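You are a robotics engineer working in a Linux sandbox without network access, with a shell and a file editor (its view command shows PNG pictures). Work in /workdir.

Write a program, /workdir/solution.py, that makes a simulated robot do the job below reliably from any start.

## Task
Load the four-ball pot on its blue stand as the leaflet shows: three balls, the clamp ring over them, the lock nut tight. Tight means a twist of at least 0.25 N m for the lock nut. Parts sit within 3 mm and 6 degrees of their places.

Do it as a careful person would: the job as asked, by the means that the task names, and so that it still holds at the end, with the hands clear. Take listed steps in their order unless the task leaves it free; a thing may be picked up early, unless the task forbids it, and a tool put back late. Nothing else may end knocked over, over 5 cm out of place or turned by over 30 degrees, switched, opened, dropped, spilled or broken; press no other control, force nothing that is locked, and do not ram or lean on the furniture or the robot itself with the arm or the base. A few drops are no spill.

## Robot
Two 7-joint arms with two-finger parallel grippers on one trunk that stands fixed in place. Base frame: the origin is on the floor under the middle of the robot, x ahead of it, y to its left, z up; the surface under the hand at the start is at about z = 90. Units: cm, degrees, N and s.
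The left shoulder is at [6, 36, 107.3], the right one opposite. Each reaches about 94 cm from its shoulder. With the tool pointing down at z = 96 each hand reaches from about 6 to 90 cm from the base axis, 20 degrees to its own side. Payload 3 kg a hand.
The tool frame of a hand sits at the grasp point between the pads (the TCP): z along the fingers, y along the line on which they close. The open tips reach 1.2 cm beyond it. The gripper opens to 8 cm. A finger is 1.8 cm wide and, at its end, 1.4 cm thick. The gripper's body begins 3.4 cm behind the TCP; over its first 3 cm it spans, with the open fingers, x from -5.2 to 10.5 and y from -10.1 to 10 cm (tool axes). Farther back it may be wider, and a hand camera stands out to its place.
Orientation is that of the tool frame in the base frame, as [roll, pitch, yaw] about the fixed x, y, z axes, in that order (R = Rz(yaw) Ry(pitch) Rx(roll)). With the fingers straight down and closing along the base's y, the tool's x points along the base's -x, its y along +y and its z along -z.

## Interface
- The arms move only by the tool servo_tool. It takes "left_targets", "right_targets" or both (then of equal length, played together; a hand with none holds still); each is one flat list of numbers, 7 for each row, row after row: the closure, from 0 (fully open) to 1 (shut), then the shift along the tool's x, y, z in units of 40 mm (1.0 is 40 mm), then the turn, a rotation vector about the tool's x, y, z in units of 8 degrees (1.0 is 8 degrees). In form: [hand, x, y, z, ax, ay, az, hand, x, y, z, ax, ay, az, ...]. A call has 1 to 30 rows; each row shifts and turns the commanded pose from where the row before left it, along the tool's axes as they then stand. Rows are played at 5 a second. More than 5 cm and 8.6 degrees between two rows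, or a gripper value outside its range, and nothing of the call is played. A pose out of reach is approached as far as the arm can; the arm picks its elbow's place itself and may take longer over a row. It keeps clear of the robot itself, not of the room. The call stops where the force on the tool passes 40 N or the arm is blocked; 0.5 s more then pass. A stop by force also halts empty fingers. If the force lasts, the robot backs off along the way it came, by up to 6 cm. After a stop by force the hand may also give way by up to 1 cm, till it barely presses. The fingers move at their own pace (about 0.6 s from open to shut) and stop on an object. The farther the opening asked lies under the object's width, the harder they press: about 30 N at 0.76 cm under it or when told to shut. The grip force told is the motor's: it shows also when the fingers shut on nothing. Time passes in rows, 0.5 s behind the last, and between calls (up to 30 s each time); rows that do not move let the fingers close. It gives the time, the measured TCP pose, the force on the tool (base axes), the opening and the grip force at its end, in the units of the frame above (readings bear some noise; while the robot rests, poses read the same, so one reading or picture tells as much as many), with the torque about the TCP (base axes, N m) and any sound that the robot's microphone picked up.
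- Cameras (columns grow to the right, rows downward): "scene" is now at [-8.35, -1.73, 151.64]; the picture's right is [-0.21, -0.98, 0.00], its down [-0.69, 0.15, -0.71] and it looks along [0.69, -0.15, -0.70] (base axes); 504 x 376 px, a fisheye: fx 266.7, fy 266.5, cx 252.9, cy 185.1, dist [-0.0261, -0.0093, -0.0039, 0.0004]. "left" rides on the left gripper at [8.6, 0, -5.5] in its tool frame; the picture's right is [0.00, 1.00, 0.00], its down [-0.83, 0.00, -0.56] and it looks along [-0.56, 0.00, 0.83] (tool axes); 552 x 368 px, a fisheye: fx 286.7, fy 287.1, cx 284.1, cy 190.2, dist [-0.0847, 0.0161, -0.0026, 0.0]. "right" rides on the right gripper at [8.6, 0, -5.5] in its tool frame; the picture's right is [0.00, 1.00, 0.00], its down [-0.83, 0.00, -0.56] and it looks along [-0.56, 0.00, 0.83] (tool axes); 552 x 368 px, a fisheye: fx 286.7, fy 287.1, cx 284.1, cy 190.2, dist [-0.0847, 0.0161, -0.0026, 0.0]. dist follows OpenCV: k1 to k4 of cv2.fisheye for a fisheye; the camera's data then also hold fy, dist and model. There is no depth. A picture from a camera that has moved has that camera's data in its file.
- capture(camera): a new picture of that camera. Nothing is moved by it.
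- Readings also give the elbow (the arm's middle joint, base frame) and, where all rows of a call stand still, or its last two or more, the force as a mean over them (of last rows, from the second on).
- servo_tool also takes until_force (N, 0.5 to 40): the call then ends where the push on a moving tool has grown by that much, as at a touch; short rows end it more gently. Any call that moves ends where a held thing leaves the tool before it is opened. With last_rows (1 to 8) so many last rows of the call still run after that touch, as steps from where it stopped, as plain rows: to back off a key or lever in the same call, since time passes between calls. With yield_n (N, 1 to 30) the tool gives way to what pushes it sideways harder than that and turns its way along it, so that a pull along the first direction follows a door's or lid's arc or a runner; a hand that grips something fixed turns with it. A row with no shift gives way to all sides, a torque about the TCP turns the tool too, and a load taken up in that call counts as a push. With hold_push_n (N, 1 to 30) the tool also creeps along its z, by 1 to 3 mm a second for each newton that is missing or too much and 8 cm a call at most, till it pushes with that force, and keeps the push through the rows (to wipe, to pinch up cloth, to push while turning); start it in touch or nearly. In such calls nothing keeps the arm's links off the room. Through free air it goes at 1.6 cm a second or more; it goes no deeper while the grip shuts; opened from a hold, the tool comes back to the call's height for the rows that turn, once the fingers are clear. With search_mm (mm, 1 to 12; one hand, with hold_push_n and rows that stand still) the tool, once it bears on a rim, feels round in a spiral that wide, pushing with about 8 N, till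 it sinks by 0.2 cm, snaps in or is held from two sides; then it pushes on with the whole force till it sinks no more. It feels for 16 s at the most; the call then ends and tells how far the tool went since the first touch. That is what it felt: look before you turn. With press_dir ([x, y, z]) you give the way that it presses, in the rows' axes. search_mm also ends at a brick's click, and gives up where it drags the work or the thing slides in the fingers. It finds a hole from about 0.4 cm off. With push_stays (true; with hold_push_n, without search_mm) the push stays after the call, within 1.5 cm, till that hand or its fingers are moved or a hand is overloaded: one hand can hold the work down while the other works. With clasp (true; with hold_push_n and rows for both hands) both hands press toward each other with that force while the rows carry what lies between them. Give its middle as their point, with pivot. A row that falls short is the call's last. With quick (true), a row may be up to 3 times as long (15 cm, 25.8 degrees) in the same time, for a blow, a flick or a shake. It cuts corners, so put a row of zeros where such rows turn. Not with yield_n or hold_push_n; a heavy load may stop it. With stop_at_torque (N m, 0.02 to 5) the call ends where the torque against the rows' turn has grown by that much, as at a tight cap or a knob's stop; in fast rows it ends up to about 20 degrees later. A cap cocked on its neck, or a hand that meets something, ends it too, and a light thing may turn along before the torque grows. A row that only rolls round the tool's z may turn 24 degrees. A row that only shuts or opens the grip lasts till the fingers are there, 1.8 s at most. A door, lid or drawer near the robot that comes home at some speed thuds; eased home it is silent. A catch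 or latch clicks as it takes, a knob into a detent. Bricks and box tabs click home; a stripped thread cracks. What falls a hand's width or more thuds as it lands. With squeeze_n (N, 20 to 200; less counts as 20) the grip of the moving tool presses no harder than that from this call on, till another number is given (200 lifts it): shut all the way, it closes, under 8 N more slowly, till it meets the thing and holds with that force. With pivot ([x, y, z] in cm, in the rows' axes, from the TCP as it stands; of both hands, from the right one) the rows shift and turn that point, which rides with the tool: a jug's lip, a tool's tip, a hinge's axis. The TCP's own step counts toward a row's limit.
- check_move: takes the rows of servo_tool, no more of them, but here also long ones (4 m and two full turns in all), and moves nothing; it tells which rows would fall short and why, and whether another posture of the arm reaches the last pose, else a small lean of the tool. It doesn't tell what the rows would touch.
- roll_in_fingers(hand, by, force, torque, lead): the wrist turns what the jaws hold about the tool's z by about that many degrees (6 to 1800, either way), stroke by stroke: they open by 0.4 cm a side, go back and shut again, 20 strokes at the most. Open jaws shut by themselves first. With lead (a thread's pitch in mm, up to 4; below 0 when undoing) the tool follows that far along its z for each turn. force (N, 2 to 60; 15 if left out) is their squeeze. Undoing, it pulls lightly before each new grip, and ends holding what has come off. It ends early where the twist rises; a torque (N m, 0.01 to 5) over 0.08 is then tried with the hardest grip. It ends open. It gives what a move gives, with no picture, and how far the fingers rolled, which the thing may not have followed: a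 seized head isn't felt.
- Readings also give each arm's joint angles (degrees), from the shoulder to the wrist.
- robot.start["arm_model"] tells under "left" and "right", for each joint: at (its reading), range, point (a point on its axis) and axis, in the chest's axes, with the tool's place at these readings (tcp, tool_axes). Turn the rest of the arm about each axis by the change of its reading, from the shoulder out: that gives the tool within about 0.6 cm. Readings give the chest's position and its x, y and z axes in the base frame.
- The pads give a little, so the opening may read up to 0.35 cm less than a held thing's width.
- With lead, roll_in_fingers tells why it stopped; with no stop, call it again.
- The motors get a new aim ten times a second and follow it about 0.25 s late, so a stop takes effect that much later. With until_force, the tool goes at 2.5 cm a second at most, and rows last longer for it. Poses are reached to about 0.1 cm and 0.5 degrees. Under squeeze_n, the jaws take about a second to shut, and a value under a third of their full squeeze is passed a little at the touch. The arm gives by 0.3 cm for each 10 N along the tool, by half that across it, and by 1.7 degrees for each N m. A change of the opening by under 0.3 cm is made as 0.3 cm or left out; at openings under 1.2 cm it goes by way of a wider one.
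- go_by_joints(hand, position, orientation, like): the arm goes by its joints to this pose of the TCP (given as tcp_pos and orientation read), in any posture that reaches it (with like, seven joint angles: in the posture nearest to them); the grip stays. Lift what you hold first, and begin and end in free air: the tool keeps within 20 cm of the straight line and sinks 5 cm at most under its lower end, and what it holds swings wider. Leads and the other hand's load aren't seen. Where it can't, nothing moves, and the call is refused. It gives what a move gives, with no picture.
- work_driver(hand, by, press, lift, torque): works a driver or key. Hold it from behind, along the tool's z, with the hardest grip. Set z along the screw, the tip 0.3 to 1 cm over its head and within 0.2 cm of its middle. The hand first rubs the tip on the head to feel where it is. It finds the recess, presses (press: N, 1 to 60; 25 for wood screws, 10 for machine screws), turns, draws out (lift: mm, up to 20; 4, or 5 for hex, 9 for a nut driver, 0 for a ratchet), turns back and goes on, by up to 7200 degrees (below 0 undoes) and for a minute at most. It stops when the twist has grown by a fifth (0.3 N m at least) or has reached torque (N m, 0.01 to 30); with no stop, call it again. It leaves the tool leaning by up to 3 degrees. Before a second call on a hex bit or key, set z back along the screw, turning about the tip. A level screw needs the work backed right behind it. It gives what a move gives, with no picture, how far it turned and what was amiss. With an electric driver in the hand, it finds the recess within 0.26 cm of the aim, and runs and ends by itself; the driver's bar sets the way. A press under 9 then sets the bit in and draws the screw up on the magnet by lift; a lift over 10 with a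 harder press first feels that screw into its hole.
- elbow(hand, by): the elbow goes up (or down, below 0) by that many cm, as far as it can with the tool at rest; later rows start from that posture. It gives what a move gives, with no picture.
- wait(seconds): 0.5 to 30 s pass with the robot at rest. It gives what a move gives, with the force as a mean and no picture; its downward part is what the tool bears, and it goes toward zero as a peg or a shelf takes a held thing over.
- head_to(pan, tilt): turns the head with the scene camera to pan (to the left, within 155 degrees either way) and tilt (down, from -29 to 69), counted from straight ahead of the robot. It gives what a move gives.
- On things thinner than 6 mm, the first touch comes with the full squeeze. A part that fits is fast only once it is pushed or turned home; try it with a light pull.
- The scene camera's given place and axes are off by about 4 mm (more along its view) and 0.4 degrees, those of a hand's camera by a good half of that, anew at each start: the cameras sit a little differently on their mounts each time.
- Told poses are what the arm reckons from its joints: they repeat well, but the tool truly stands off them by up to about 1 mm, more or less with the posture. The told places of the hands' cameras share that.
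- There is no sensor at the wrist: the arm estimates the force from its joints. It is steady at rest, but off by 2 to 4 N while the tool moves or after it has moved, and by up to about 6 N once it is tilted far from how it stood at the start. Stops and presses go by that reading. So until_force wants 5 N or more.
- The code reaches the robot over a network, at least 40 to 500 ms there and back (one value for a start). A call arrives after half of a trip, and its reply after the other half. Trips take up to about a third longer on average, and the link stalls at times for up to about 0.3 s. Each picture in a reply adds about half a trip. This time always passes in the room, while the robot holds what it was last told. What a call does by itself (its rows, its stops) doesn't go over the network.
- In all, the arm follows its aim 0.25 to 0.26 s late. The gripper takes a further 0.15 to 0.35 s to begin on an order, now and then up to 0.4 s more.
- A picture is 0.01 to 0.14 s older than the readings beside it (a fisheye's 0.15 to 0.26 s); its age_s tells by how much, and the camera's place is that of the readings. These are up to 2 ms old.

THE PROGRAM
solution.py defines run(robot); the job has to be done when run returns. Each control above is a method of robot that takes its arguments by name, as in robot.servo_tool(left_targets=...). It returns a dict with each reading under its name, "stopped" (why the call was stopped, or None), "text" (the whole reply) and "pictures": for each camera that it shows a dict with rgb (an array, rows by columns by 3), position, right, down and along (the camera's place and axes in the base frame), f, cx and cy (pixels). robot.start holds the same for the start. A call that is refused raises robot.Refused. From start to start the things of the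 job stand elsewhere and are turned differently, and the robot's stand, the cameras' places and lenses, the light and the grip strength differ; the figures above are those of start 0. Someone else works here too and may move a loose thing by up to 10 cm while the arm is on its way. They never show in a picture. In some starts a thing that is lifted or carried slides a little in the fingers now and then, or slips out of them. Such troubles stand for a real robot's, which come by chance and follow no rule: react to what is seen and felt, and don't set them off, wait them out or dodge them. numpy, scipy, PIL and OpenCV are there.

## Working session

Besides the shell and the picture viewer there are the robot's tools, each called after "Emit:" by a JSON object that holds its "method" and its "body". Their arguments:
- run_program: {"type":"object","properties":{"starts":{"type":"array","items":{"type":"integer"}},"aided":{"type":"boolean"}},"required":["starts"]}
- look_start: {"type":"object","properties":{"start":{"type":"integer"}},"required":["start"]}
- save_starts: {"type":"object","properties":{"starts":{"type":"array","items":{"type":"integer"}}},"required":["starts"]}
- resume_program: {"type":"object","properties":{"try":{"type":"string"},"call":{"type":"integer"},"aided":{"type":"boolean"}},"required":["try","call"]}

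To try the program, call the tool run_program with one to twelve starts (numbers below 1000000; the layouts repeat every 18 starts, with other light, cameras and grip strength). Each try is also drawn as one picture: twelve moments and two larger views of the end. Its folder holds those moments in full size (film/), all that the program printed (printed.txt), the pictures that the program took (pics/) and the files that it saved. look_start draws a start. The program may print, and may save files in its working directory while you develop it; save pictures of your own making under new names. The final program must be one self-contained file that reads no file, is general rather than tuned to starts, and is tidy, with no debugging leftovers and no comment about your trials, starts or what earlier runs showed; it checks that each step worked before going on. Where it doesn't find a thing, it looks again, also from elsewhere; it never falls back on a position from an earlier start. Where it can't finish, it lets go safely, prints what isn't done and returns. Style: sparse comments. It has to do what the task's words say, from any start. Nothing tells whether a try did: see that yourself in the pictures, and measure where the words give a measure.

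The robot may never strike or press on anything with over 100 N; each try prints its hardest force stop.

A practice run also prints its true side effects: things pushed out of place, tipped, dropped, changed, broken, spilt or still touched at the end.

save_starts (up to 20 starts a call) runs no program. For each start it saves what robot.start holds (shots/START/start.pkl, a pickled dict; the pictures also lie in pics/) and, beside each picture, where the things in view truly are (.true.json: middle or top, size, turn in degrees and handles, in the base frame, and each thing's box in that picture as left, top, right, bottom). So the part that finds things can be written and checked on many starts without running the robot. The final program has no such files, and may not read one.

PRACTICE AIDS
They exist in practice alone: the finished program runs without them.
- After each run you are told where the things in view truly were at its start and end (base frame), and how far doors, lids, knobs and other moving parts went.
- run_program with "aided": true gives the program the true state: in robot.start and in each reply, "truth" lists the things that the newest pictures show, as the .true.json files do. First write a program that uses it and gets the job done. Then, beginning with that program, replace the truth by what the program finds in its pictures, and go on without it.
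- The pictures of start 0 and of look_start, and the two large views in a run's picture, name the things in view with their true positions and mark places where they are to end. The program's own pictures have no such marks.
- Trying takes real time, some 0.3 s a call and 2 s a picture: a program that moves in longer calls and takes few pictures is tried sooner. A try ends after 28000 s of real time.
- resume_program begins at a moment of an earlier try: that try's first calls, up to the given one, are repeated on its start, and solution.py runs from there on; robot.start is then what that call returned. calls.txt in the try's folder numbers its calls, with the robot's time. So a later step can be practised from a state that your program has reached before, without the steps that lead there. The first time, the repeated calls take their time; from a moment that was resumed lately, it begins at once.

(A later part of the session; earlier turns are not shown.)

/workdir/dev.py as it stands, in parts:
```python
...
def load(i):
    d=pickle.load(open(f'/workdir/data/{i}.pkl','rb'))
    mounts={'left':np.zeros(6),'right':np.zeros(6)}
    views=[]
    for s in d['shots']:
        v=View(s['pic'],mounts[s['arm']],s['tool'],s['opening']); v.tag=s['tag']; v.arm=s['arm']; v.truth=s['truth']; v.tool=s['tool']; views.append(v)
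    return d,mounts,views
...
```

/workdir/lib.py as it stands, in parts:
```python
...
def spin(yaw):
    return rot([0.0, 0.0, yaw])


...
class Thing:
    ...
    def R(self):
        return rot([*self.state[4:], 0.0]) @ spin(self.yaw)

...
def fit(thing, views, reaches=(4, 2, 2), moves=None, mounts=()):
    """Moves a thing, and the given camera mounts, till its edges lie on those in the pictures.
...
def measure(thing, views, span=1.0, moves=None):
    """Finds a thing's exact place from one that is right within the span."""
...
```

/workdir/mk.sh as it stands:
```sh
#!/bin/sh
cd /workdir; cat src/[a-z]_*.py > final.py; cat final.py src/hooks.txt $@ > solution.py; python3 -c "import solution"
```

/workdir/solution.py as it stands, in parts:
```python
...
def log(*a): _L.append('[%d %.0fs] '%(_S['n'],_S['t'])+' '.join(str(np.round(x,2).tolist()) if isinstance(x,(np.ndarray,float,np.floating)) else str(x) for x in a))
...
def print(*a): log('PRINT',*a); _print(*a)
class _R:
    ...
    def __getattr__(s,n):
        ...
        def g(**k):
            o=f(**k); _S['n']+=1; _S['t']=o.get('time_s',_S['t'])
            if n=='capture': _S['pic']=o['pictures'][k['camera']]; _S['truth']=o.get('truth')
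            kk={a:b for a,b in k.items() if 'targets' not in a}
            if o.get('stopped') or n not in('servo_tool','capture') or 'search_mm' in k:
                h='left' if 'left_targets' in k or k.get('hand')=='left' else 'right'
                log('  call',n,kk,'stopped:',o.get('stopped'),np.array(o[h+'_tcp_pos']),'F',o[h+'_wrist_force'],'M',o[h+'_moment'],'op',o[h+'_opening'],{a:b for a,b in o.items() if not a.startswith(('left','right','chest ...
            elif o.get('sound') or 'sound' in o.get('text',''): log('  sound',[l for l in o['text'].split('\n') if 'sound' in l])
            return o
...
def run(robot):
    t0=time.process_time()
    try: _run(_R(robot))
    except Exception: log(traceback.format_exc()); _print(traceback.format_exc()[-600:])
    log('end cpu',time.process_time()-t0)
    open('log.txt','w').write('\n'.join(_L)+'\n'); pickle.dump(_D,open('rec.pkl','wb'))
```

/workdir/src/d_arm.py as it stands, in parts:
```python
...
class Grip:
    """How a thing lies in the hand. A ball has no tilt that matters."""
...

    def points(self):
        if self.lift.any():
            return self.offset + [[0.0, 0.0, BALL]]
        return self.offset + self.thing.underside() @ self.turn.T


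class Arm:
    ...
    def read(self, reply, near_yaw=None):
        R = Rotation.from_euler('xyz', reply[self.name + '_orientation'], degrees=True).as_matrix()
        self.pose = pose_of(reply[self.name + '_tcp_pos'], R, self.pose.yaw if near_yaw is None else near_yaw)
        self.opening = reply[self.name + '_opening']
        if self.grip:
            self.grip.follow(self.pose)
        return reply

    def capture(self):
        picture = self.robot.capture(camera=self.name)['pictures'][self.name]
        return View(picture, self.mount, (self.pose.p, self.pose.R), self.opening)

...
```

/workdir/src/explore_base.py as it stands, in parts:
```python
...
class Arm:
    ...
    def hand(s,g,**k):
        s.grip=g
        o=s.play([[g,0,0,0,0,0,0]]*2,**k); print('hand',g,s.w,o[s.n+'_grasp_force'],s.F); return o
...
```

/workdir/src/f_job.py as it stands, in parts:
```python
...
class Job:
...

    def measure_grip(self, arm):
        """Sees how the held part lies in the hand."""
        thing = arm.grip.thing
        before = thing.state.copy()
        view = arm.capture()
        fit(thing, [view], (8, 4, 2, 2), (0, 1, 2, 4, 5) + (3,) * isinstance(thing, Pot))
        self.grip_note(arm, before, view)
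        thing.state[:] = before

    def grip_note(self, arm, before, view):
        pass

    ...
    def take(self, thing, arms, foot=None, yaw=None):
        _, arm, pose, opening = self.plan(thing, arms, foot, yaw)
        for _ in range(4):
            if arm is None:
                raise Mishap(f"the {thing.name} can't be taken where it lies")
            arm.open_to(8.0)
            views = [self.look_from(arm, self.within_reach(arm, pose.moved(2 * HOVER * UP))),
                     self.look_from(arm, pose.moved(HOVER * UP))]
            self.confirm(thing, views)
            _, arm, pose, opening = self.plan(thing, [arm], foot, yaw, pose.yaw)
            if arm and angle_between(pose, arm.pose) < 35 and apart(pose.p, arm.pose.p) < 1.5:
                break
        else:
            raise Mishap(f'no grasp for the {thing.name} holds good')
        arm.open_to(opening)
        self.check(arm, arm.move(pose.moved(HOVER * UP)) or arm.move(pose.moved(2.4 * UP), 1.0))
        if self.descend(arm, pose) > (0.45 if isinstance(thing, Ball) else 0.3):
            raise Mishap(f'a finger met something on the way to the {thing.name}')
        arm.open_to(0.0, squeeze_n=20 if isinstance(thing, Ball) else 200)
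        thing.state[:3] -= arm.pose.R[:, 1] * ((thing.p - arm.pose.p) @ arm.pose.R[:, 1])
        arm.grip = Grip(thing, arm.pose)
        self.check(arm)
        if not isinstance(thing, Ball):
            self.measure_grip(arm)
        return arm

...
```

View /workdir/v/a.png

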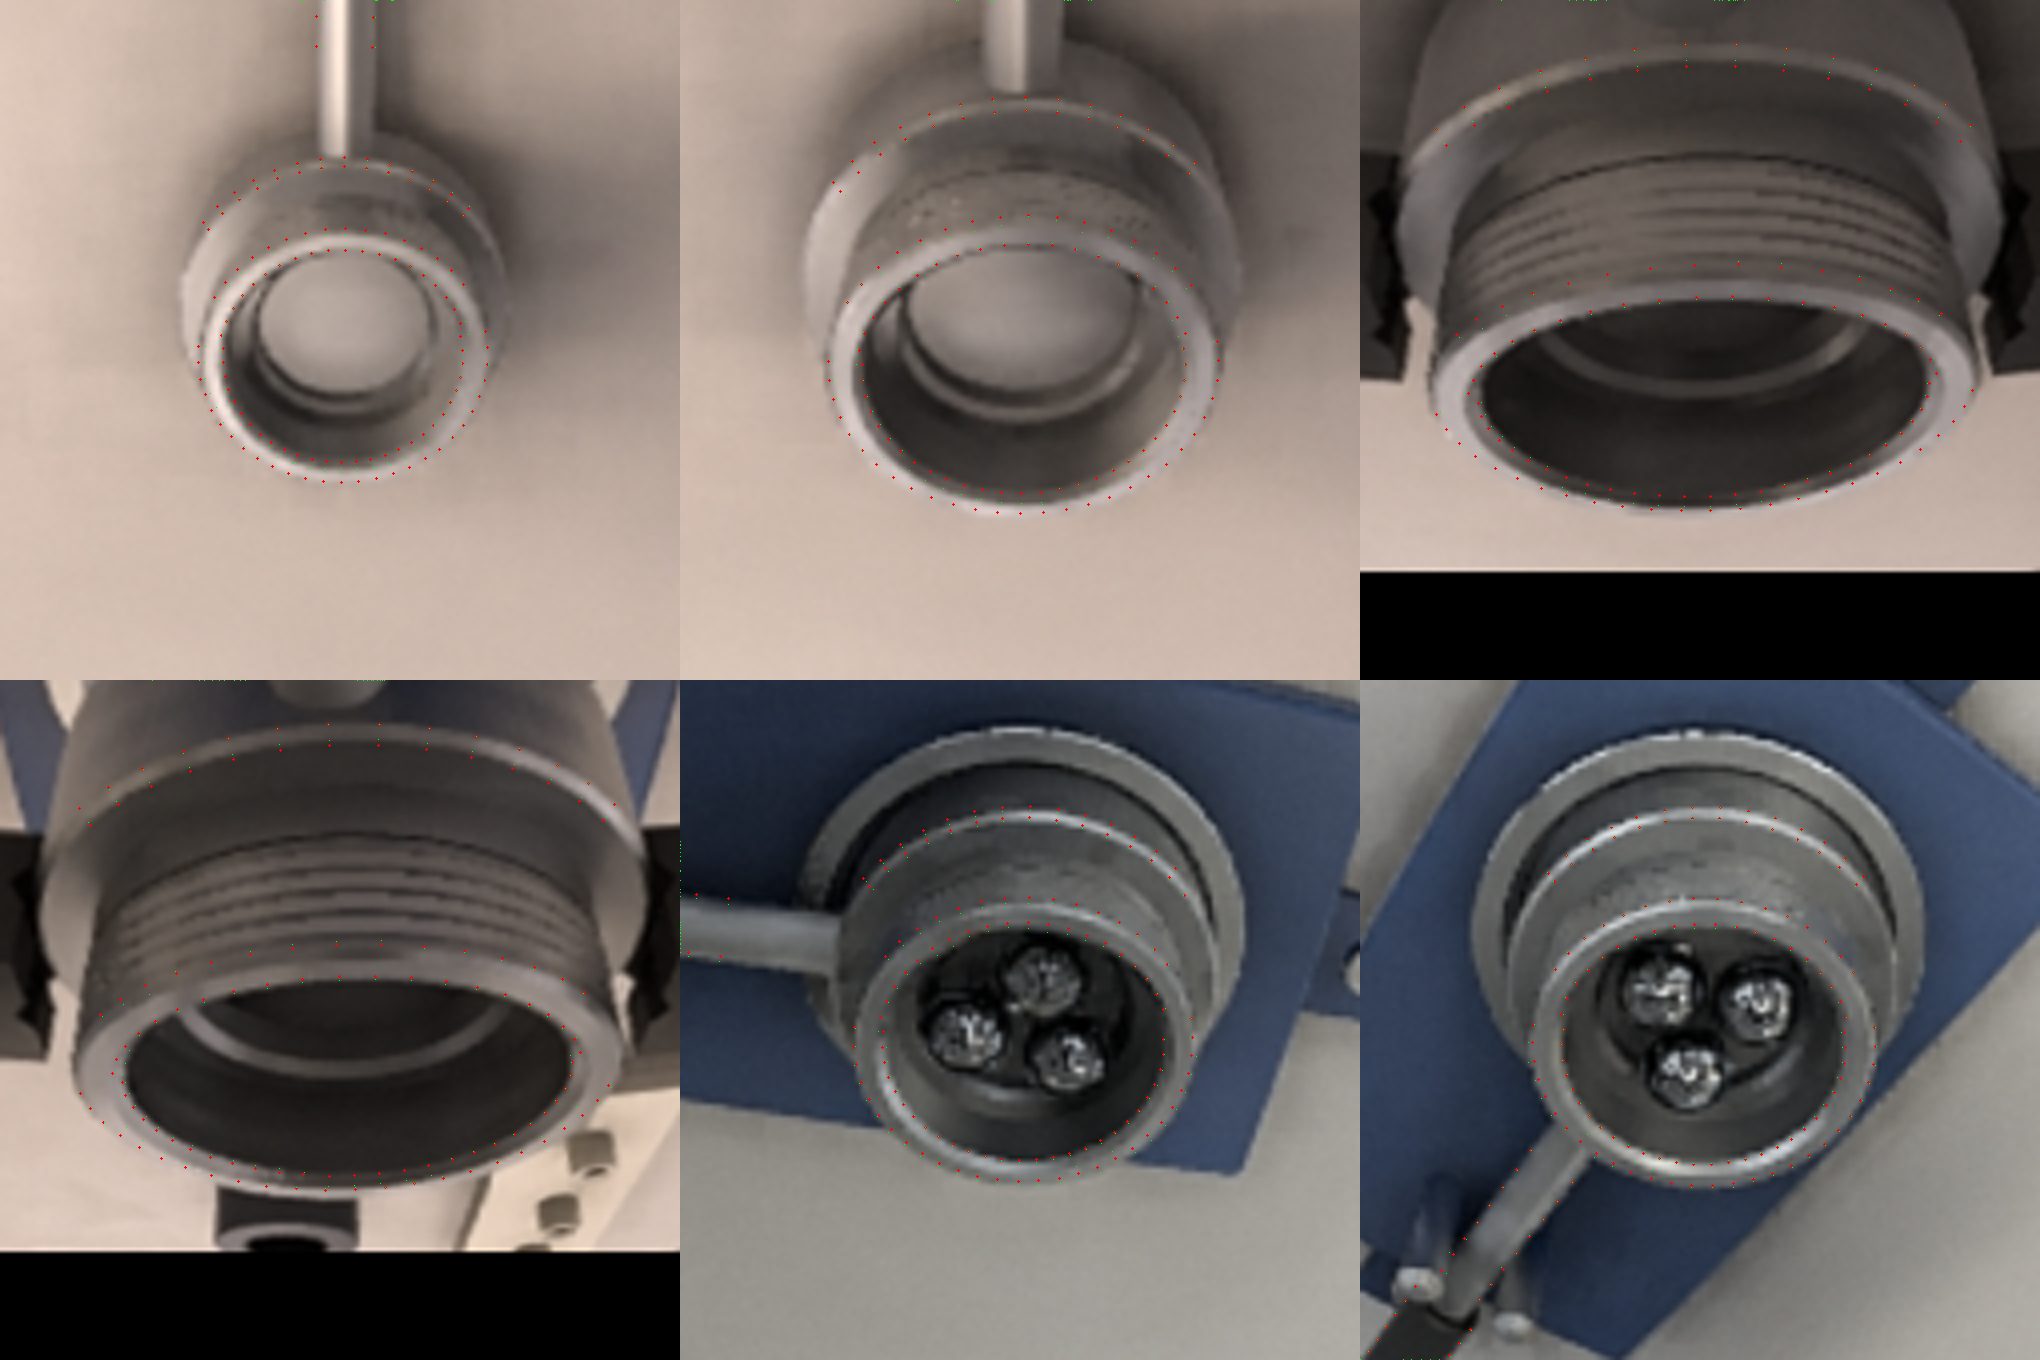

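```bash
cd /workdir; python3 - <<'EOF'
p='src/d_arm.py'; s=open(p).read()
s=s.replace('''    def points(self):
        if self.lift.any():''','''    def slides(self, pose):
        """How the thing may slide between the pads: across them, along them, by a swing and by a spin."""
        x, y, z = pose.R.T
        swing = np.radians(np.cross(y, self.thing.p - pose.p))
        return np.array([[*x, 0, 0, 0], [*z, 0, 0, 0], [*swing, 0, *y[:2]], np.eye(6)[3]])

    def points(self):
        if self.lift.any():''')
open(p,'w').write(s)
p='src/f_job.py'; s=open(p).read()
a=s.index('    def measure_grip'); b=s.index('    def grip_note')
s=s[:a]+'''    def measure_grip(self, arm):
        """Sees how the held part lies in the hand."""
        thing = arm.grip.thing
        before = thing.state.copy()
        view = arm.capture()
        fit(thing, [view], (8, 4, 2, 2), np.vstack([arm.grip.slides(arm.pose) * [[0.3], [0.3], [4], [4]], [*0.1 * arm.pose.R[:, 1], 0, 0, 0]]))
        self.grip_note(arm, before, view)
        thing.state[:] = before

'''+s[b:]
s=s.replace('''        thing.state[:3] -= arm.pose.R[:, 1] * ((thing.p - arm.pose.p) @ arm.pose.R[:, 1])
        arm.grip = Grip(thing, arm.pose)
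''','''        jaws = arm.pose.R[:, 1]
        if not isinstance(thing, Ball):
            thing.state[:3] -= jaws * ((thing.p - arm.pose.p) @ jaws)
            measure(thing, [arm.capture()], 0.3)
        thing.state[:3] -= jaws * ((thing.p - arm.pose.p) @ jaws)
        arm.grip = Grip(thing, arm.pose)
''')
open(p,'w').write(s)
p='src/hooks.txt'; s=open(p).read()
s=s.replace("""            elif o.get('sound')""","""            if n=='capture':
                h=k['camera']; q=np.array(o[h+'_joint angles']); m=s.start['arm_model'][h]['range']; m=np.array(m); near=np.minimum(q-m[:,0],m[:,1]-q)
                _Q.append((_S['n'],h,q,o[h+'_elbow'],o[h+'_tcp_pos']))
                if near.min()<4: log('  near limit',h,q,o[h+'_elbow'])
            elif o.get('sound')""")
s=s.replace("_L=[];","_Q=[]; _L=[];").replace("pickle.dump(_D,open('rec.pkl','wb'))","pickle.dump(_D,open('rec.pkl','wb')); pickle.dump(_Q,open('joints.pkl','wb'))")
s=s.replace("'stopped:',o.get('stopped'),","'stopped:',(o.get('stopped') or '')[:90],").replace("a not in('text','pictures','truth','stopped','time_s')})","a not in('text','pictures','truth','stopped','time_s') and not a.startswith('stopped')})")
open(p,'w').write(s)
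EOF
./mk.sh; python3 -c "
import pickle;d=pickle.load(open('shots/0/start.pkl','rb'));print(d['arm_model']['left'].keys(), d['arm_model']['left']['range'])"
```

```text
dict_keys(['at', 'range', 'point', 'axis', 'slides', 'tcp', 'tool_axes']) [[-164.0, 164.0], [-99.0, 99.0], [-164.0, 164.0], [6.0, 174.0], [-164.0, 164.0], [-33.0, 179.0], [-209.0, 119.0]]
```

Emit:
{"method": "run_program", "body": {"starts": [1,2,3,4,5,6], "aided": true}}

```text
start 1: the program ran to its end; ended at 6 s after 4 calls; force stops 0; side effects: none; picture: runs/014_start1/film.png
truly, at the start (base frame, cm): ball pot middle [63.0, -8.0, 91.8], turned 134.0 degrees; test ball middle [63.2, 38.4, 90.6], turned -127.0 degrees; test ball middle [65.7, 27.8, 90.6], turned 37.0 degrees; test ball middle [49.8, 1.4, 90.6], turned -173.0 degrees; clamp ring middle [74.9, 12.9, 91.0], turned -88.0 degrees; lock nut middle [57.1, 5.4, 91.0], turned 175.0 degrees; filter funnel middle [66.8, -34.5, 93.7], turned -90.0 degrees; filter funnel middle [66.4, -42.0, 93.7], turned -90.0 degrees; yellow membrane cassette middle [57.6, -36.5, 90.5], turned -90.0 degrees; blue membrane cassette middle [57.0, -43.0, 90.5], turned -90.0 degrees; ball rest middle [59.0, 28.0, 91.0], turned -90.0 degrees; filter funnel middle [66.0, -49.5, 93.7], turned -90.0 degrees; red membrane cassette middle [58.2, -49.5, 90.5], turned -90.0 degrees; four-ball pot leaflet middle [92.7, 3.4, 103.3], turned -87.0 degrees
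truly, at the end (base frame, cm): ball pot middle [63.0, -8.0, 91.8], turned 134.0 degrees; test ball middle [63.2, 38.4, 90.6], turned -127.0 degrees; test ball middle [65.7, 27.8, 90.6], turned 37.0 degrees; test ball middle [49.8, 1.4, 90.6], turned -173.0 degrees; clamp ring middle [74.9, 12.9, 91.0], turned -88.0 degrees; lock nut middle [57.1, 5.4, 91.0], turned 175.0 degrees; ball rest middle [59.0, 28.0, 91.0], turned -90.0 degrees; blue membrane cassette middle [57.0, -43.0, 90.5], turned -90.0 degrees; red membrane cassette middle [58.2, -49.5, 90.5], turned -90.0 degrees; yellow membrane cassette middle [57.6, -36.5, 90.5], turned -90.0 degrees; filter funnel middle [66.4, -42.0, 93.7], turned -90.0 degrees; filter funnel middle [66.0, -49.5, 93.7], turned -90.0 degrees; filter funnel middle [66.8, -34.5, 93.7], turned -90.0 degrees
y", line 1261, in _capture
    v=_cap(a); v.rec=dict(n=_S['n'],arm=a.name,pic=_S['pic'],tool=(a.pose.p,a.pose.R),opening=a.opening,truth=_S['truth'],mount=a.mount); return v
  File "solution.py", line 725, in capture
    picture = self.robot.capture(camera=self.name)['pictures'][self.name]
              ~~~~~~~~~~~~~~~~~~^^^^^^^^^^^^^^^^^^
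  File "solution.py", line 1253, in g
    h=k['camera']; q=np.array(o[h+'_joint angles']); m=s.start['arm_model'][h]['range']; m=np.array(m); near=np.minimum(q-m[:,0],m[:,1]-q)
                              ~^^^^^^^^^^^^^^^^^^^
KeyError: 'left_joint angles'

start 2: the program ran to its end; ended at 7 s after 4 calls; force stops 0; side effects: none; picture: runs/014_start2/film.png
truly, at the start (base frame, cm): ball pot middle [56.6, -15.8, 91.8], turned -64.0 degrees; test ball middle [71.9, 1.6, 90.6], turned -86.0 degrees; test ball middle [80.0, 7.3, 90.6], turned -90.0 degrees; test ball middle [49.6, 34.5, 90.6], turned -43.0 degrees; clamp ring middle [53.3, 7.7, 91.0], turned -133.0 degrees; lock nut middle [67.1, 21.6, 91.0], turned -161.0 degrees; ball rest middle [59.0, 28.0, 91.0], turned -90.0 degrees; filter funnel middle [66.8, -34.5, 93.7], turned -90.0 degrees; yellow membrane cassette middle [57.6, -36.5, 90.5], turned -90.0 degrees; filter funnel middle [66.4, -42.0, 93.7], turned -90.0 degrees; blue membrane cassette middle [57.0, -43.0, 90.5], turned -90.0 degrees; four-ball pot leaflet middle [94.8, 16.9, 103.3], turned -92.0 degrees
truly, at the end (base frame, cm): ball pot middle [56.6, -15.8, 91.8], turned -64.0 degrees; test ball middle [49.6, 34.5, 90.6], turned -43.0 degrees; clamp ring middle [53.3, 7.7, 91.0], turned -133.0 degrees; lock nut middle [67.1, 21.6, 91.0], turned -161.0 degrees; ball rest middle [59.0, 28.0, 91.0], turned -90.0 degrees; blue membrane cassette middle [57.0, -43.0, 90.5], turned -90.0 degrees; red membrane cassette middle [58.2, -49.5, 90.5], turned -90.0 degrees; yellow membrane cassette middle [57.6, -36.5, 90.5], turned -90.0 degrees; filter funnel middle [66.4, -42.0, 93.7], turned -90.0 degrees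; filter funnel middle [66.0, -49.5, 93.7], turned -90.0 degrees; filter funnel middle [66.8, -34.5, 93.7], turned -90.0 degrees
y", line 1261, in _capture
    v=_cap(a); v.rec=dict(n=_S['n'],arm=a.name,pic=_S['pic'],tool=(a.pose.p,a.pose.R),opening=a.opening,truth=_S['truth'],mount=a.mount); return v
  File "solution.py", line 725, in capture
    picture = self.robot.capture(camera=self.name)['pictures'][self.name]
              ~~~~~~~~~~~~~~~~~~^^^^^^^^^^^^^^^^^^
  File "solution.py", line 1253, in g
    h=k['camera']; q=np.array(o[h+'_joint angles']); m=s.start['arm_model'][h]['range']; m=np.array(m); near=np.minimum(q-m[:,0],m[:,1]-q)
                              ~^^^^^^^^^^^^^^^^^^^
KeyError: 'left_joint angles'

start 3: the program ran to its end; ended at 6 s after 4 calls; force stops 0; side effects: none; picture: runs/014_start3/film.png
truly, at the start (base frame, cm): ball pot middle [74.5, -36.5, 91.8], turned -33.0 degrees; test ball middle [50.5, 5.4, 90.6], turned 103.0 degrees; test ball middle [68.0, 15.1, 90.6], turned 110.0 degrees; test ball middle [72.0, -11.5, 90.6], turned -48.0 degrees; clamp ring middle [57.4, 26.7, 91.0], turned 32.0 degrees; lock nut middle [70.9, -23.9, 91.0], turned -68.0 degrees; ball rest middle [59.0, 13.0, 91.0], turned -90.0 degrees; filter funnel middle [66.8, -49.5, 93.7], turned -90.0 degrees; yellow membrane cassette middle [57.6, -51.5, 90.5], turned -90.0 degrees; filter funnel middle [66.4, -57.0, 93.7], turned -90.0 degrees; blue membrane cassette middle [57.0, -58.0, 90.5], turned -90.0 degrees
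truly, at the end (base frame, cm): ball pot middle [74.5, -36.5, 91.8], turned -33.0 degrees; test ball middle [50.5, 5.4, 90.6], turned 103.0 degrees; test ball middle [68.0, 15.1, 90.6], turned 110.0 degrees; test ball middle [72.0, -11.5, 90.6], turned -48.0 degrees; clamp ring middle [57.4, 26.7, 91.0], turned 32.0 degrees; lock nut middle [70.9, -23.9, 91.0], turned -68.0 degrees; ball rest middle [59.0, 13.0, 91.0], turned -90.0 degrees; yellow membrane cassette middle [57.6, -51.5, 90.5], turned -90.0 degrees; blue membrane cassette middle [57.0, -58.0, 90.5], turned -90.0 degrees; filter funnel middle [66.8, -49.5, 93.7], turned -90.0 degrees; computer mouse middle [43.0, 62.8, 91.9], turned -95.0 degrees; red membrane cassette middle [58.2, -64.5, 90.5], turned -90.0 degrees; filter funnel middle [66.4, -57.0, 93.7], turned -90.0 degrees; filter funnel middle [66.0, -64.5, 93.7], turned -90.0 degrees
y", line 1261, in _capture
    v=_cap(a); v.rec=dict(n=_S['n'],arm=a.name,pic=_S['pic'],tool=(a.pose.p,a.pose.R),opening=a.opening,truth=_S['truth'],mount=a.mount); return v
  File "solution.py", line 725, in capture
    picture = self.robot.capture(camera=self.name)['pictures'][self.name]
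              ~~~~~~~~~~~~~~~~~~^^^^^^^^^^^^^^^^^^
  File "solution.py", line 1253, in g
    h=k['camera']; q=np.array(o[h+'_joint angles']); m=s.start['arm_model'][h]['range']; m=np.array(m); near=np.minimum(q-m[:,0],m[:,1]-q)
                              ~^^^^^^^^^^^^^^^^^^^
KeyError: 'left_joint angles'

start 4: the program ran to its end; ended at 5 s after 4 calls; force stops 0; side effects: none; picture: runs/014_start4/film.png
truly, at the start (base frame, cm): ball pot middle [71.9, -18.3, 91.8], turned -121.0 degrees; test ball middle [67.8, 25.4, 90.6], turned -96.0 degrees; test ball middle [72.8, 15.4, 90.6], turned -27.0 degrees; clamp ring middle [78.7, -1.9, 91.0], turned -128.0 degrees; lock nut middle [59.1, -4.6, 91.0], turned 45.0 degrees; ball rest middle [71.7, 29.5, 91.0], turned -96.0 degrees; filter funnel middle [71.8, -34.5, 93.7], turned -90.0 degrees; yellow membrane cassette middle [62.6, -36.5, 90.5], turned -90.0 degrees; filter funnel middle [71.4, -42.0, 93.7], turned -90.0 degrees; blue membrane cassette middle [62.0, -43.0, 90.5], turned -90.0 degrees; filter funnel middle [71.0, -49.5, 93.7], turned -90.0 degrees
truly, at the end (base frame, cm): ball pot middle [71.9, -18.3, 91.8], turned -121.0 degrees; test ball middle [67.8, 25.4, 90.6], turned -96.0 degrees; test ball middle [72.8, 15.4, 90.6], turned -27.0 degrees; clamp ring middle [78.7, -1.9, 91.0], turned -128.0 degrees; lock nut middle [59.1, -4.6, 91.0], turned 45.0 degrees; ball rest middle [71.7, 29.5, 91.0], turned -96.0 degrees; blue membrane cassette middle [62.0, -43.0, 90.5], turned -90.0 degrees; yellow membrane cassette middle [62.6, -36.5, 90.5], turned -90.0 degrees; red membrane cassette middle [63.2, -49.5, 90.5], turned -90.0 degrees; filter funnel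 middle [71.0, -49.5, 93.7], turned -90.0 degrees; filter funnel middle [71.4, -42.0, 93.7], turned -90.0 degrees; filter funnel middle [71.8, -34.5, 93.7], turned -90.0 degrees
y", line 1261, in _capture
    v=_cap(a); v.rec=dict(n=_S['n'],arm=a.name,pic=_S['pic'],tool=(a.pose.p,a.pose.R),opening=a.opening,truth=_S['truth'],mount=a.mount); return v
  File "solution.py", line 725, in capture
    picture = self.robot.capture(camera=self.name)['pictures'][self.name]
              ~~~~~~~~~~~~~~~~~~^^^^^^^^^^^^^^^^^^
  File "solution.py", line 1253, in g
    h=k['camera']; q=np.array(o[h+'_joint angles']); m=s.start['arm_model'][h]['range']; m=np.array(m); near=np.minimum(q-m[:,0],m[:,1]-q)
                              ~^^^^^^^^^^^^^^^^^^^
KeyError: 'left_joint angles'

start 5: the program ran to its end; ended at 5 s after 4 calls; force stops 0; side effects: none; picture: runs/014_start5/film.png
truly, at the start (base frame, cm): ball pot middle [70.1, -21.6, 91.8], turned 37.0 degrees; test ball middle [69.3, 21.3, 90.6], turned -171.0 degrees; test ball middle [49.7, 17.2, 90.6], turned 54.0 degrees; test ball middle [53.2, 4.2, 90.6], turned -76.0 degrees; clamp ring middle [69.6, 12.7, 91.0], turned 90.0 degrees; lock nut middle [51.6, -26.3, 91.0], turned 167.0 degrees; ball rest middle [59.0, 18.0, 91.0], turned -90.0 degrees; filter funnel middle [66.8, -44.5, 93.7], turned -90.0 degrees; yellow membrane cassette middle [57.6, -46.5, 90.5], turned -90.0 degrees; filter funnel middle [66.4, -52.0, 93.7], turned -90.0 degrees; blue membrane cassette middle [57.0, -53.0, 90.5], turned -90.0 degrees
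truly, at the end (base frame, cm): ball pot middle [70.1, -21.6, 91.8], turned 37.0 degrees; test ball middle [69.3, 21.3, 90.6], turned -171.0 degrees; test ball middle [49.7, 17.2, 90.6], turned 54.0 degrees; test ball middle [53.2, 4.2, 90.6], turned -76.0 degrees; clamp ring middle [69.6, 12.7, 91.0], turned 90.0 degrees; lock nut middle [51.6, -26.3, 91.0], turned 167.0 degrees; ball rest middle [59.0, 18.0, 91.0], turned -90.0 degrees; yellow membrane cassette middle [57.6, -46.5, 90.5], turned -90.0 degrees; blue membrane cassette middle [57.0, -53.0, 90.5], turned -90.0 degrees; red membrane cassette middle [58.2, -59.5, 90.5], turned -90.0 degrees; filter funnel middle [66.8, -44.5, 93.7], turned -90.0 degrees; filter funnel middle [66.4, -52.0, 93.7], turned -90.0 degrees; filter funnel middle [66.0, -59.5, 93.7], turned -90.0 degrees; computer mouse middle [43.0, 67.8, 91.9], turned -95.0 degrees
y", line 1261, in _capture
    v=_cap(a); v.rec=dict(n=_S['n'],arm=a.name,pic=_S['pic'],tool=(a.pose.p,a.pose.R),opening=a.opening,truth=_S['truth'],mount=a.mount); return v
  File "solution.py", line 725, in capture
    picture = self.robot.capture(camera=self.name)['pictures'][self.name]
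              ~~~~~~~~~~~~~~~~~~^^^^^^^^^^^^^^^^^^
  File "solution.py", line 1253, in g
    h=k['camera']; q=np.array(o[h+'_joint angles']); m=s.start['arm_model'][h]['range']; m=np.array(m); near=np.minimum(q-m[:,0],m[:,1]-q)
                              ~^^^^^^^^^^^^^^^^^^^
KeyError: 'left_joint angles'

start 6: the program ran to its end; ended at 5 s after 4 calls; force stops 0; side effects: none; picture: runs/014_start6/film.png
truly, at the start (base frame, cm): ball pot middle [58.4, -26.8, 91.8], turned -159.0 degrees; clamp ring middle [66.7, 21.9, 91.0], turned 78.0 degrees; lock nut middle [72.5, -37.7, 91.0], turned -152.0 degrees; ball rest middle [69.0, 8.0, 91.0], turned -90.0 degrees; yellow membrane cassette middle [67.6, -56.5, 90.5], turned -90.0 degrees; filter funnel middle [76.8, -54.5, 93.7], turned -90.0 degrees
truly, at the end (base frame, cm): ball pot middle [58.4, -26.8, 91.8], turned -159.0 degrees; test ball middle [68.9, -21.7, 90.6], turned 11.0 degrees; test ball middle [69.3, -4.7, 90.6], turned -54.0 degrees; clamp ring middle [66.7, 21.9, 91.0], turned 78.0 degrees; lock nut middle [72.5, -37.7, 91.0], turned -152.0 degrees; computer mouse middle [53.0, 57.8, 91.9], turned -95.0 degrees; ball rest middle [69.0, 8.0, 91.0], turned -90.0 degrees; yellow membrane cassette middle [67.6, -56.5, 90.5], turned -90.0 degrees; blue membrane cassette middle [67.0, -63.0, 90.5], turned -90.0 degrees
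y", line 1261, in _capture
    v=_cap(a); v.rec=dict(n=_S['n'],arm=a.name,pic=_S['pic'],tool=(a.pose.p,a.pose.R),opening=a.opening,truth=_S['truth'],mount=a.mount); return v
  File "solution.py", line 725, in capture
    picture = self.robot.capture(camera=self.name)['pictures'][self.name]
              ~~~~~~~~~~~~~~~~~~^^^^^^^^^^^^^^^^^^
  File "solution.py", line 1253, in g
    h=k['camera']; q=np.array(o[h+'_joint angles']); m=s.start['arm_model'][h]['range']; m=np.array(m); near=np.minimum(q-m[:,0],m[:,1]-q)
                              ~^^^^^^^^^^^^^^^^^^^
KeyError: 'left_joint angles'
```

```bash
cd /workdir; python3 -c "
import pickle;d=pickle.load(open('shots/0/start.pkl','rb'));print(list(d.keys()))"
```

```text
['stopped', 'text', 'time_s', 'left_tcp_pos', 'left_orientation', 'left_wrist_force', 'left_moment', 'left_opening', 'left_grasp_force', 'left_joint angles', 'left_elbow', 'right_tcp_pos', 'right_orientation', 'right_wrist_force', 'right_moment', 'right_opening', 'right_grasp_force', 'right_joint angles', 'right_elbow', 'chest position', 'chest axes', 'head pan, tilt', 'pictures', 'arm_model']
```

```bash
cd /workdir; python3 - <<'EOF'
p='src/hooks.txt'; s=open(p).read()
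s=s.replace("""            if n=='capture':
                h=k['camera']; q=""","""            if n=='servo_tool':
                h='left' if 'left_targets' in k else 'right'; q=""")
s=s.replace("            elif o.get('sound') or","            if o.get('sound') or")
open(p,'w').write(s)
EOF
./mk.sh; grep -n "near limit" -B4 -A3 solution.py
```

```text
1251-                log('  call',n,kk,'stopped:',(o.get('stopped') or '')[:90],np.array(o[h+'_tcp_pos']),'F',o[h+'_wrist_force'],'M',o[h+'_moment'],'op',o[h+'_opening'],{a:b for a,b in o.items() if not a.startswith(('left','right','chest','head')) and a not in('text','pictures','truth','stopped','time_s') and not a.startswith('stopped')})
1252-            if n=='servo_tool':
1253-                h='left' if 'left_targets' in k else 'right'; q=np.array(o[h+'_joint angles']); m=s.start['arm_model'][h]['range']; m=np.array(m); near=np.minimum(q-m[:,0],m[:,1]-q)
1254-                _Q.append((_S['n'],h,q,o[h+'_elbow'],o[h+'_tcp_pos']))
1255:                if near.min()<4: log('  near limit',h,q,o[h+'_elbow'])
1256-            if o.get('sound') or 'sound' in o.get('text',''): log('  sound',[l for l in o['text'].split('\n') if 'sound' in l])
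1257-            return o
1258-        return g
```

Emit:
{"method": "run_program", "body": {"starts": [1], "aided": true}}

```text
start 1: the program ran to its end; ended at 471 s after 240 calls; force stops 0; side effects: none; picture: runs/015_start1/film.png
truly, at the start (base frame, cm): ball pot middle [63.0, -8.0, 91.8], turned 134.0 degrees; test ball middle [63.2, 38.4, 90.6], turned -127.0 degrees; test ball middle [65.7, 27.8, 90.6], turned 37.0 degrees; test ball middle [49.8, 1.4, 90.6], turned -173.0 degrees; clamp ring middle [74.9, 12.9, 91.0], turned -88.0 degrees; lock nut middle [57.1, 5.4, 91.0], turned 175.0 degrees; filter funnel middle [66.8, -34.5, 93.7], turned -90.0 degrees; filter funnel middle [66.4, -42.0, 93.7], turned -90.0 degrees; yellow membrane cassette middle [57.6, -36.5, 90.5], turned -90.0 degrees; blue membrane cassette middle [57.0, -43.0, 90.5], turned -90.0 degrees; ball rest middle [59.0, 28.0, 91.0], turned -90.0 degrees; filter funnel middle [66.0, -49.5, 93.7], turned -90.0 degrees; red membrane cassette middle [58.2, -49.5, 90.5], turned -90.0 degrees; four-ball pot leaflet middle [92.7, 3.4, 103.3], turned -87.0 degrees
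truly, at the end (base frame, cm): ball pot middle [65.1, 4.1, 93.0], turned -90.0 degrees; test ball middle [64.7, 8.5, 93.8], turned 0.0 degrees; clamp ring middle [65.0, 9.0, 94.7], turned -91.0 degrees; lock nut middle [65.1, 9.0, 95.2], turned 163.0 degrees; blue membrane cassette middle [57.0, -43.0, 90.5], turned -90.0 degrees; red membrane cassette middle [58.2, -49.5, 90.5], turned -90.0 degrees; yellow membrane cassette middle [57.6, -36.5, 90.5], turned -90.0 degrees; filter funnel middle [66.4, -42.0, 93.7], turned -90.0 degrees; filter funnel middle [66.0, -49.5, 93.7], turned -90.0 degrees; ball rest middle [59.0, 28.0, 91.0], turned -90.0 degrees; filter funnel middle [66.8, -34.5, 93.7], turned -90.0 degrees; computer mouse middle [43.0, 77.8, 91.9], turned -95.0 degrees
fit_ring: a finger met something on the way to the clamp ring
```

```bash
cd /workdir; cut -c1-330 runs/015_start1/log.txt
```

```text
[35 52s] survey {'thorough': False} [('leaflet', [83.7, 1.2, 90.0, 3.3], 0.85, 0.51), ('stand', [65.1, 9.0, 90.0, -89.9], 0.64, 0.68), ('lock nut', [57.2, 5.4, 90.0, 0.0], 0.62, 0.88), ('ball rest', [59.2, 28.1, 90.0, -90.7], 0.61, 0.44), ('clamp ring', [75.1, 12.9, 90.0, 0.0], 0.72, 0.91), ('pot', [66.5, -11.5, 90.0, 134.1], 0.
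[48 84s] confirm pot [66.53, -11.54, 90.0, 134.09] -> [66.43, -11.62, 90.0, 135.64] sup 0.53 TRUE [66.37, -11.49, 91.8] yaw 134.0 tilt 0 z [90.0, 93.6]
[52 89s] descend [66.43, -11.62, 92.2] left -0.01 xy err [0.06, -0.13]
[55 91s] grip pot pred [66.34, -11.63, 90.0, 134.21, 0.0, 0.0] d(tool) [0.08, -0.06, -0.07] dang [-0.13, -0.21, -0.22] sup 0.58 TRUE [66.27, -11.59, 91.8] yaw 134.0 tilt 0 z [90.0, 93.6]
[55 91s] took pot right [66.46, -11.75, 92.19] yaw -44.2 lean [0.14, -0.14] op 5.57 offset [0.17, -0.0, 2.19]
[57 97s] grip pot pred [65.0, 8.94, 93.84, 270.11, -0.0, 0.0] d(tool) [0.04, 0.01, 0.06] dang [-0.24, -0.95, -0.03] sup 0.73 TRUE [65.0, 8.95, 95.6] yaw -90.0 tilt 0 z [93.8, 97.4]
[59 101s]   call servo_tool {'until_force': 6.0} stopped: stopped in row 10 (right hand): the force on the tool changed by as much as was asked; the [64.97, 9.19, 93.4] F [0.3, -0.5, -2.9] M [0.11, 0.01, 0.04] op 5.57 {}
[59 101s] descend [65.02, 9.14, 93.09] left 0.31 xy err [-0.05, 0.05]
[59 101s] let go pot [64.97, 9.03, 91.21, 270.61, 0.1, 0.0] yaw 92.2
[68 114s] seen pot [64.98, 9.04, 91.45, 270.43, 0.0, 0.0] sup 0.48 TRUE [65.0, 9.05, 93.0] yaw -90.0 tilt 0 z [91.2, 94.8]
[74 127s] confirm ball [49.75, 1.5, 90.0, 0.0] -> [49.93, 1.52, 90.0, 0.0] sup 0.0 TRUE [49.8, 1.4, 90.6] yaw -173.0 tilt 0 z [90.0, 91.3]
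[78 133s] descend [49.93, 1.52, 91.34] left -0.01 xy err [0.03, -0.0]
[79 135s] took ball left [49.98, 1.52, 91.3] yaw -45.0 lean [-0.14, 0.14] op 1.14 offset [0.04, -0.0, 0.67]
[81 140s] descend [64.4, 9.01, 96.2] left 0.0 xy err [-0.02, 0.01]
[81 140s] let go ball [64.35, 9.04, 94.9, 0.0, 0.0, 0.0] yaw -45.1
[90 153s] balls in [([-0.9, 0.15], 1.69), ([0.05, -0.3], 0.63), ([-0.05, 0.8], 0.39)]
[95 160s] confirm ball [66.0, 27.75, 90.0, 0.0] -> [65.7, 27.93, 90.0, 0.0] sup 0.0 TRUE [65.7, 27.8, 90.6] yaw 37.0 tilt 0 z [90.0, 91.3]
[99 167s] descend [65.7, 27.93, 91.34] left 0.04 xy err [0.08, 0.02]
[100 169s] took ball left [65.69, 27.97, 91.37] yaw -14.9 lean [0.26, -0.17] op 1.14 offset [-0.02, 0.0, 0.73]
[102 175s] descend [65.55, 8.94, 96.2] left -0.05 xy err [-0.02, -0.02]
[102 175s] let go ball [65.55, 8.92, 94.78, 0.0, 0.0, 0.0] yaw -15.1
[111 187s] balls in [([0.9, 0.25], 1.85), ([-0.85, 0.25], 1.64), ([0.45, -0.7], 1.38)]
[116 194s] confirm ball [63.5, 38.25, 90.0, 0.0] -> [63.2, 38.51, 90.0, 0.0] sup 0.0 TRUE [63.2, 38.4, 90.6] yaw -127.0 tilt 0 z [90.0, 91.3]
[120 202s] descend [63.2, 38.51, 91.34] left -0.03 xy err [0.04, -0.01]
[121 204s] took ball left [63.24, 38.51, 91.29] yaw 15.0 lean [-0.14, -0.24] op 1.14 offset [0.04, -0.0, 0.65]
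[123 212s] descend [64.96, 8.45, 96.2] left 0.02 xy err [-0.03, -0.01]
[123 212s] let go ball [64.89, 8.43, 94.93, 0.0, 0.0, 0.0] yaw 15.0
[132 223s] balls in [([0.55, 0.55], 1.98), ([-0.0, -0.35], 1.83), ([-0.5, 0.8], 1.6)]
[139 234s] seen pot [65.04, 9.09, 91.2, 270.48, 0.0, 0.0] sup 0.58 TRUE [65.0, 9.05, 93.0] yaw -90.0 tilt 0 z [91.2, 94.8]
[144 240s] confirm clamp ring [75.09, 12.94, 90.0, 0.0] -> [75.01, 12.95, 90.0, 0.0] sup 0.86 TRUE [74.9, 12.9, 91.0] yaw -88.0 tilt 0 z [90.0, 92.1]
[148 248s]   call servo_tool {'until_force': 6.0} stopped: stopped in row 9 (left hand): the force on the tool changed by as much as was asked; the c [75.06, 12.95, 93.3] F [-2.6, 0.7, 1.6] M [-0.1, -0.06, -0.04] op 5.7 {}
[148 248s] descend [75.01, 12.95, 92.6] left 0.7 xy err [0.05, 0.0]
[148 248s] PRINT fit_ring: a finger met something on the way to the clamp ring
[168 276s] survey {'thorough': False} [('leaflet', [83.7, 1.2, 90.0, 3.3], 0.85, 0.51), ('stand', [65.1, 9.0, 90.0, -89.9], 0.64, 0.68), ('pot', [65.0, 9.1, 91.2, 270.5], 0.58, 0.71), ('lock nut', [57.2, 5.4, 90.0, 0.0], 0.64, 0.9), ('ball rest', [59.1, 28.1, 90.0, -90.8], 0.62, 0.39), ('clamp ring', [73.9, 7.5, 90.0, 0.0], 0.76
[176 292s] seen pot [65.04, 9.09, 91.2, 270.26, 0.0, 0.0] sup 0.58 TRUE [65.0, 9.05, 93.0] yaw -90.0 tilt 0 z [91.2, 94.8]
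[181 299s] confirm clamp ring [73.86, 7.47, 90.0, 0.0] -> [73.85, 7.56, 90.0, 0.0] sup 0.74 TRUE [73.8, 7.6, 91.0] yaw -90.0 tilt 0 z [90.0, 92.1]
[185 306s] descend [73.85, 7.56, 92.6] left -0.05 xy err [0.05, 0.01]
[188 308s] grip clamp ring pred [73.73, 7.63, 90.0, 0.0, 0.0, 0.0] d(tool) [-0.05, 0.02, 0.04] dang [-0.0, -0.31, -0.74] sup 0.92 TRUE [73.7, 7.6, 91.0] yaw -90.0 tilt 0 z [90.0, 92.1]
[188 308s] took clamp ring left [73.89, 7.57, 92.51] yaw -22.6 lean [-0.05, 0.13] op 3.54 offset [0.17, 0.0, 2.51]
[190 311s] grip clamp ring pred [65.08, 9.09, 95.66, 0.1, -0.0, -0.0] d(tool) [0.45, 0.05, -0.18] dang [-0.06, -2.66, -6.41] sup 0.54 TRUE [65.1, 9.1, 96.7] yaw -90.0 tilt 0 z [95.6, 97.7]
[192 314s]   call servo_tool {'until_force': 6.0} stopped: stopped in row 8 (left hand): the force on the tool changed by as much as was asked; the c [65.23, 9.02, 96.22] F [-3.2, 1.3, -1.4] M [-0.14, -0.21, -0.02] op 3.54 {}
[192 314s] descend [65.2, 9.03, 95.91] left 0.31 xy err [0.03, -0.01]
[192 314s] let go clamp ring [65.07, 9.08, 93.71, 0.0, 0.0, -0.0] yaw -22.6
[201 327s] seen pot [65.11, 9.12, 91.2, 270.18, 0.0, 0.0] sup 0.43 TRUE [65.0, 9.05, 93.0] yaw -90.0 tilt 0 z [91.2, 94.8]
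[206 333s] confirm lock nut [57.17, 5.43, 90.0, 0.0] -> [57.18, 5.37, 90.0, 0.0] sup 0.59 TRUE [57.1, 5.4, 91.0] yaw 175.0 tilt 0 z [90.0, 92.1]
[210 339s] descend [57.18, 5.37, 91.6] left -0.02 xy err [0.03, -0.08]
[213 341s] grip lock nut pred [57.03, 5.33, 90.0, 0.0, 0.0, 0.0] d(tool) [-0.02, 0.01, -0.02] dang [0.0, -0.07, -0.58] sup 0.9 TRUE [57.0, 5.3, 91.0] yaw 175.0 tilt 0 z [90.0, 92.1]
[213 341s] took lock nut left [57.21, 5.3, 91.57] yaw -7.2 lean [0.24, 0.27] op 5.57 offset [0.17, -0.0, 1.57]
[215 344s] grip lock nut pred [65.02, 9.18, 96.58, 0.0, -0.0, -0.0] d(tool) [0.07, -0.06, -0.05] dang [0.01, 0.0, 0.0] sup 0.78 TRUE [65.0, 9.1, 97.6] yaw 175.0 tilt 0 z [96.6, 98.7]
[217 348s]   call servo_tool {'until_force': 6.0} stopped: stopped in row 8 (left hand): the force on the tool changed by as much as was asked; the c [65.33, 9.06, 96.39] F [-1.6, 1.5, -0.2] M [-0.04, -0.12, 0.03] op 5.57 {}
[217 348s] descend [65.29, 9.1, 96.07] left 0.32 xy err [0.04, -0.04]
[217 348s] let go lock nut [65.15, 9.09, 94.82, 0.0, -0.03, -0.2] yaw -7.2
[226 359s] seen lock nut [65.17, 9.09, 94.75, 0.0, 0.0, 0.0] sup 0.82 TRUE [65.1, 9.1, 95.9] yaw 177.0 tilt 0 z [94.8, 96.9]
[228 364s] descend [65.17, 9.09, 96.5] left -0.07 xy err [0.01, 0.0]
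[229 408s]   call roll_in_fingers {'hand': 'left', 'by': 720, 'force': 15, 'torque': 0.45, 'lead': 2.0} stopped:  [65.06, 9.07, 96.02] F [-0.5, -1.7, -1.1] M [0.24, -0.01, -0.02] op 7.06 {'fingers rolled': 720.0, 'strokes': 5}
[230 455s]   call roll_in_fingers {'hand': 'left', 'by': 720, 'force': 15, 'torque': 0.45, 'lead': 2.0} stopped: the twist at the wrist rose to the torque asked for [65.04, 9.04, 95.89] F [-2.8, 0.5, -0.6] M [0.1, -0.17, -0.07] op 7.04 {'fingers rolled': 396.0, 'strokes': 5}
[239 467s] seen lock nut [65.14, 8.99, 94.18, 0.0, 0.0, 0.0] sup 0.75 TRUE [65.1, 9.0, 95.2] yaw 163.0 tilt 0 z [94.2, 96.3]
[240 471s] end cpu 24.16
```

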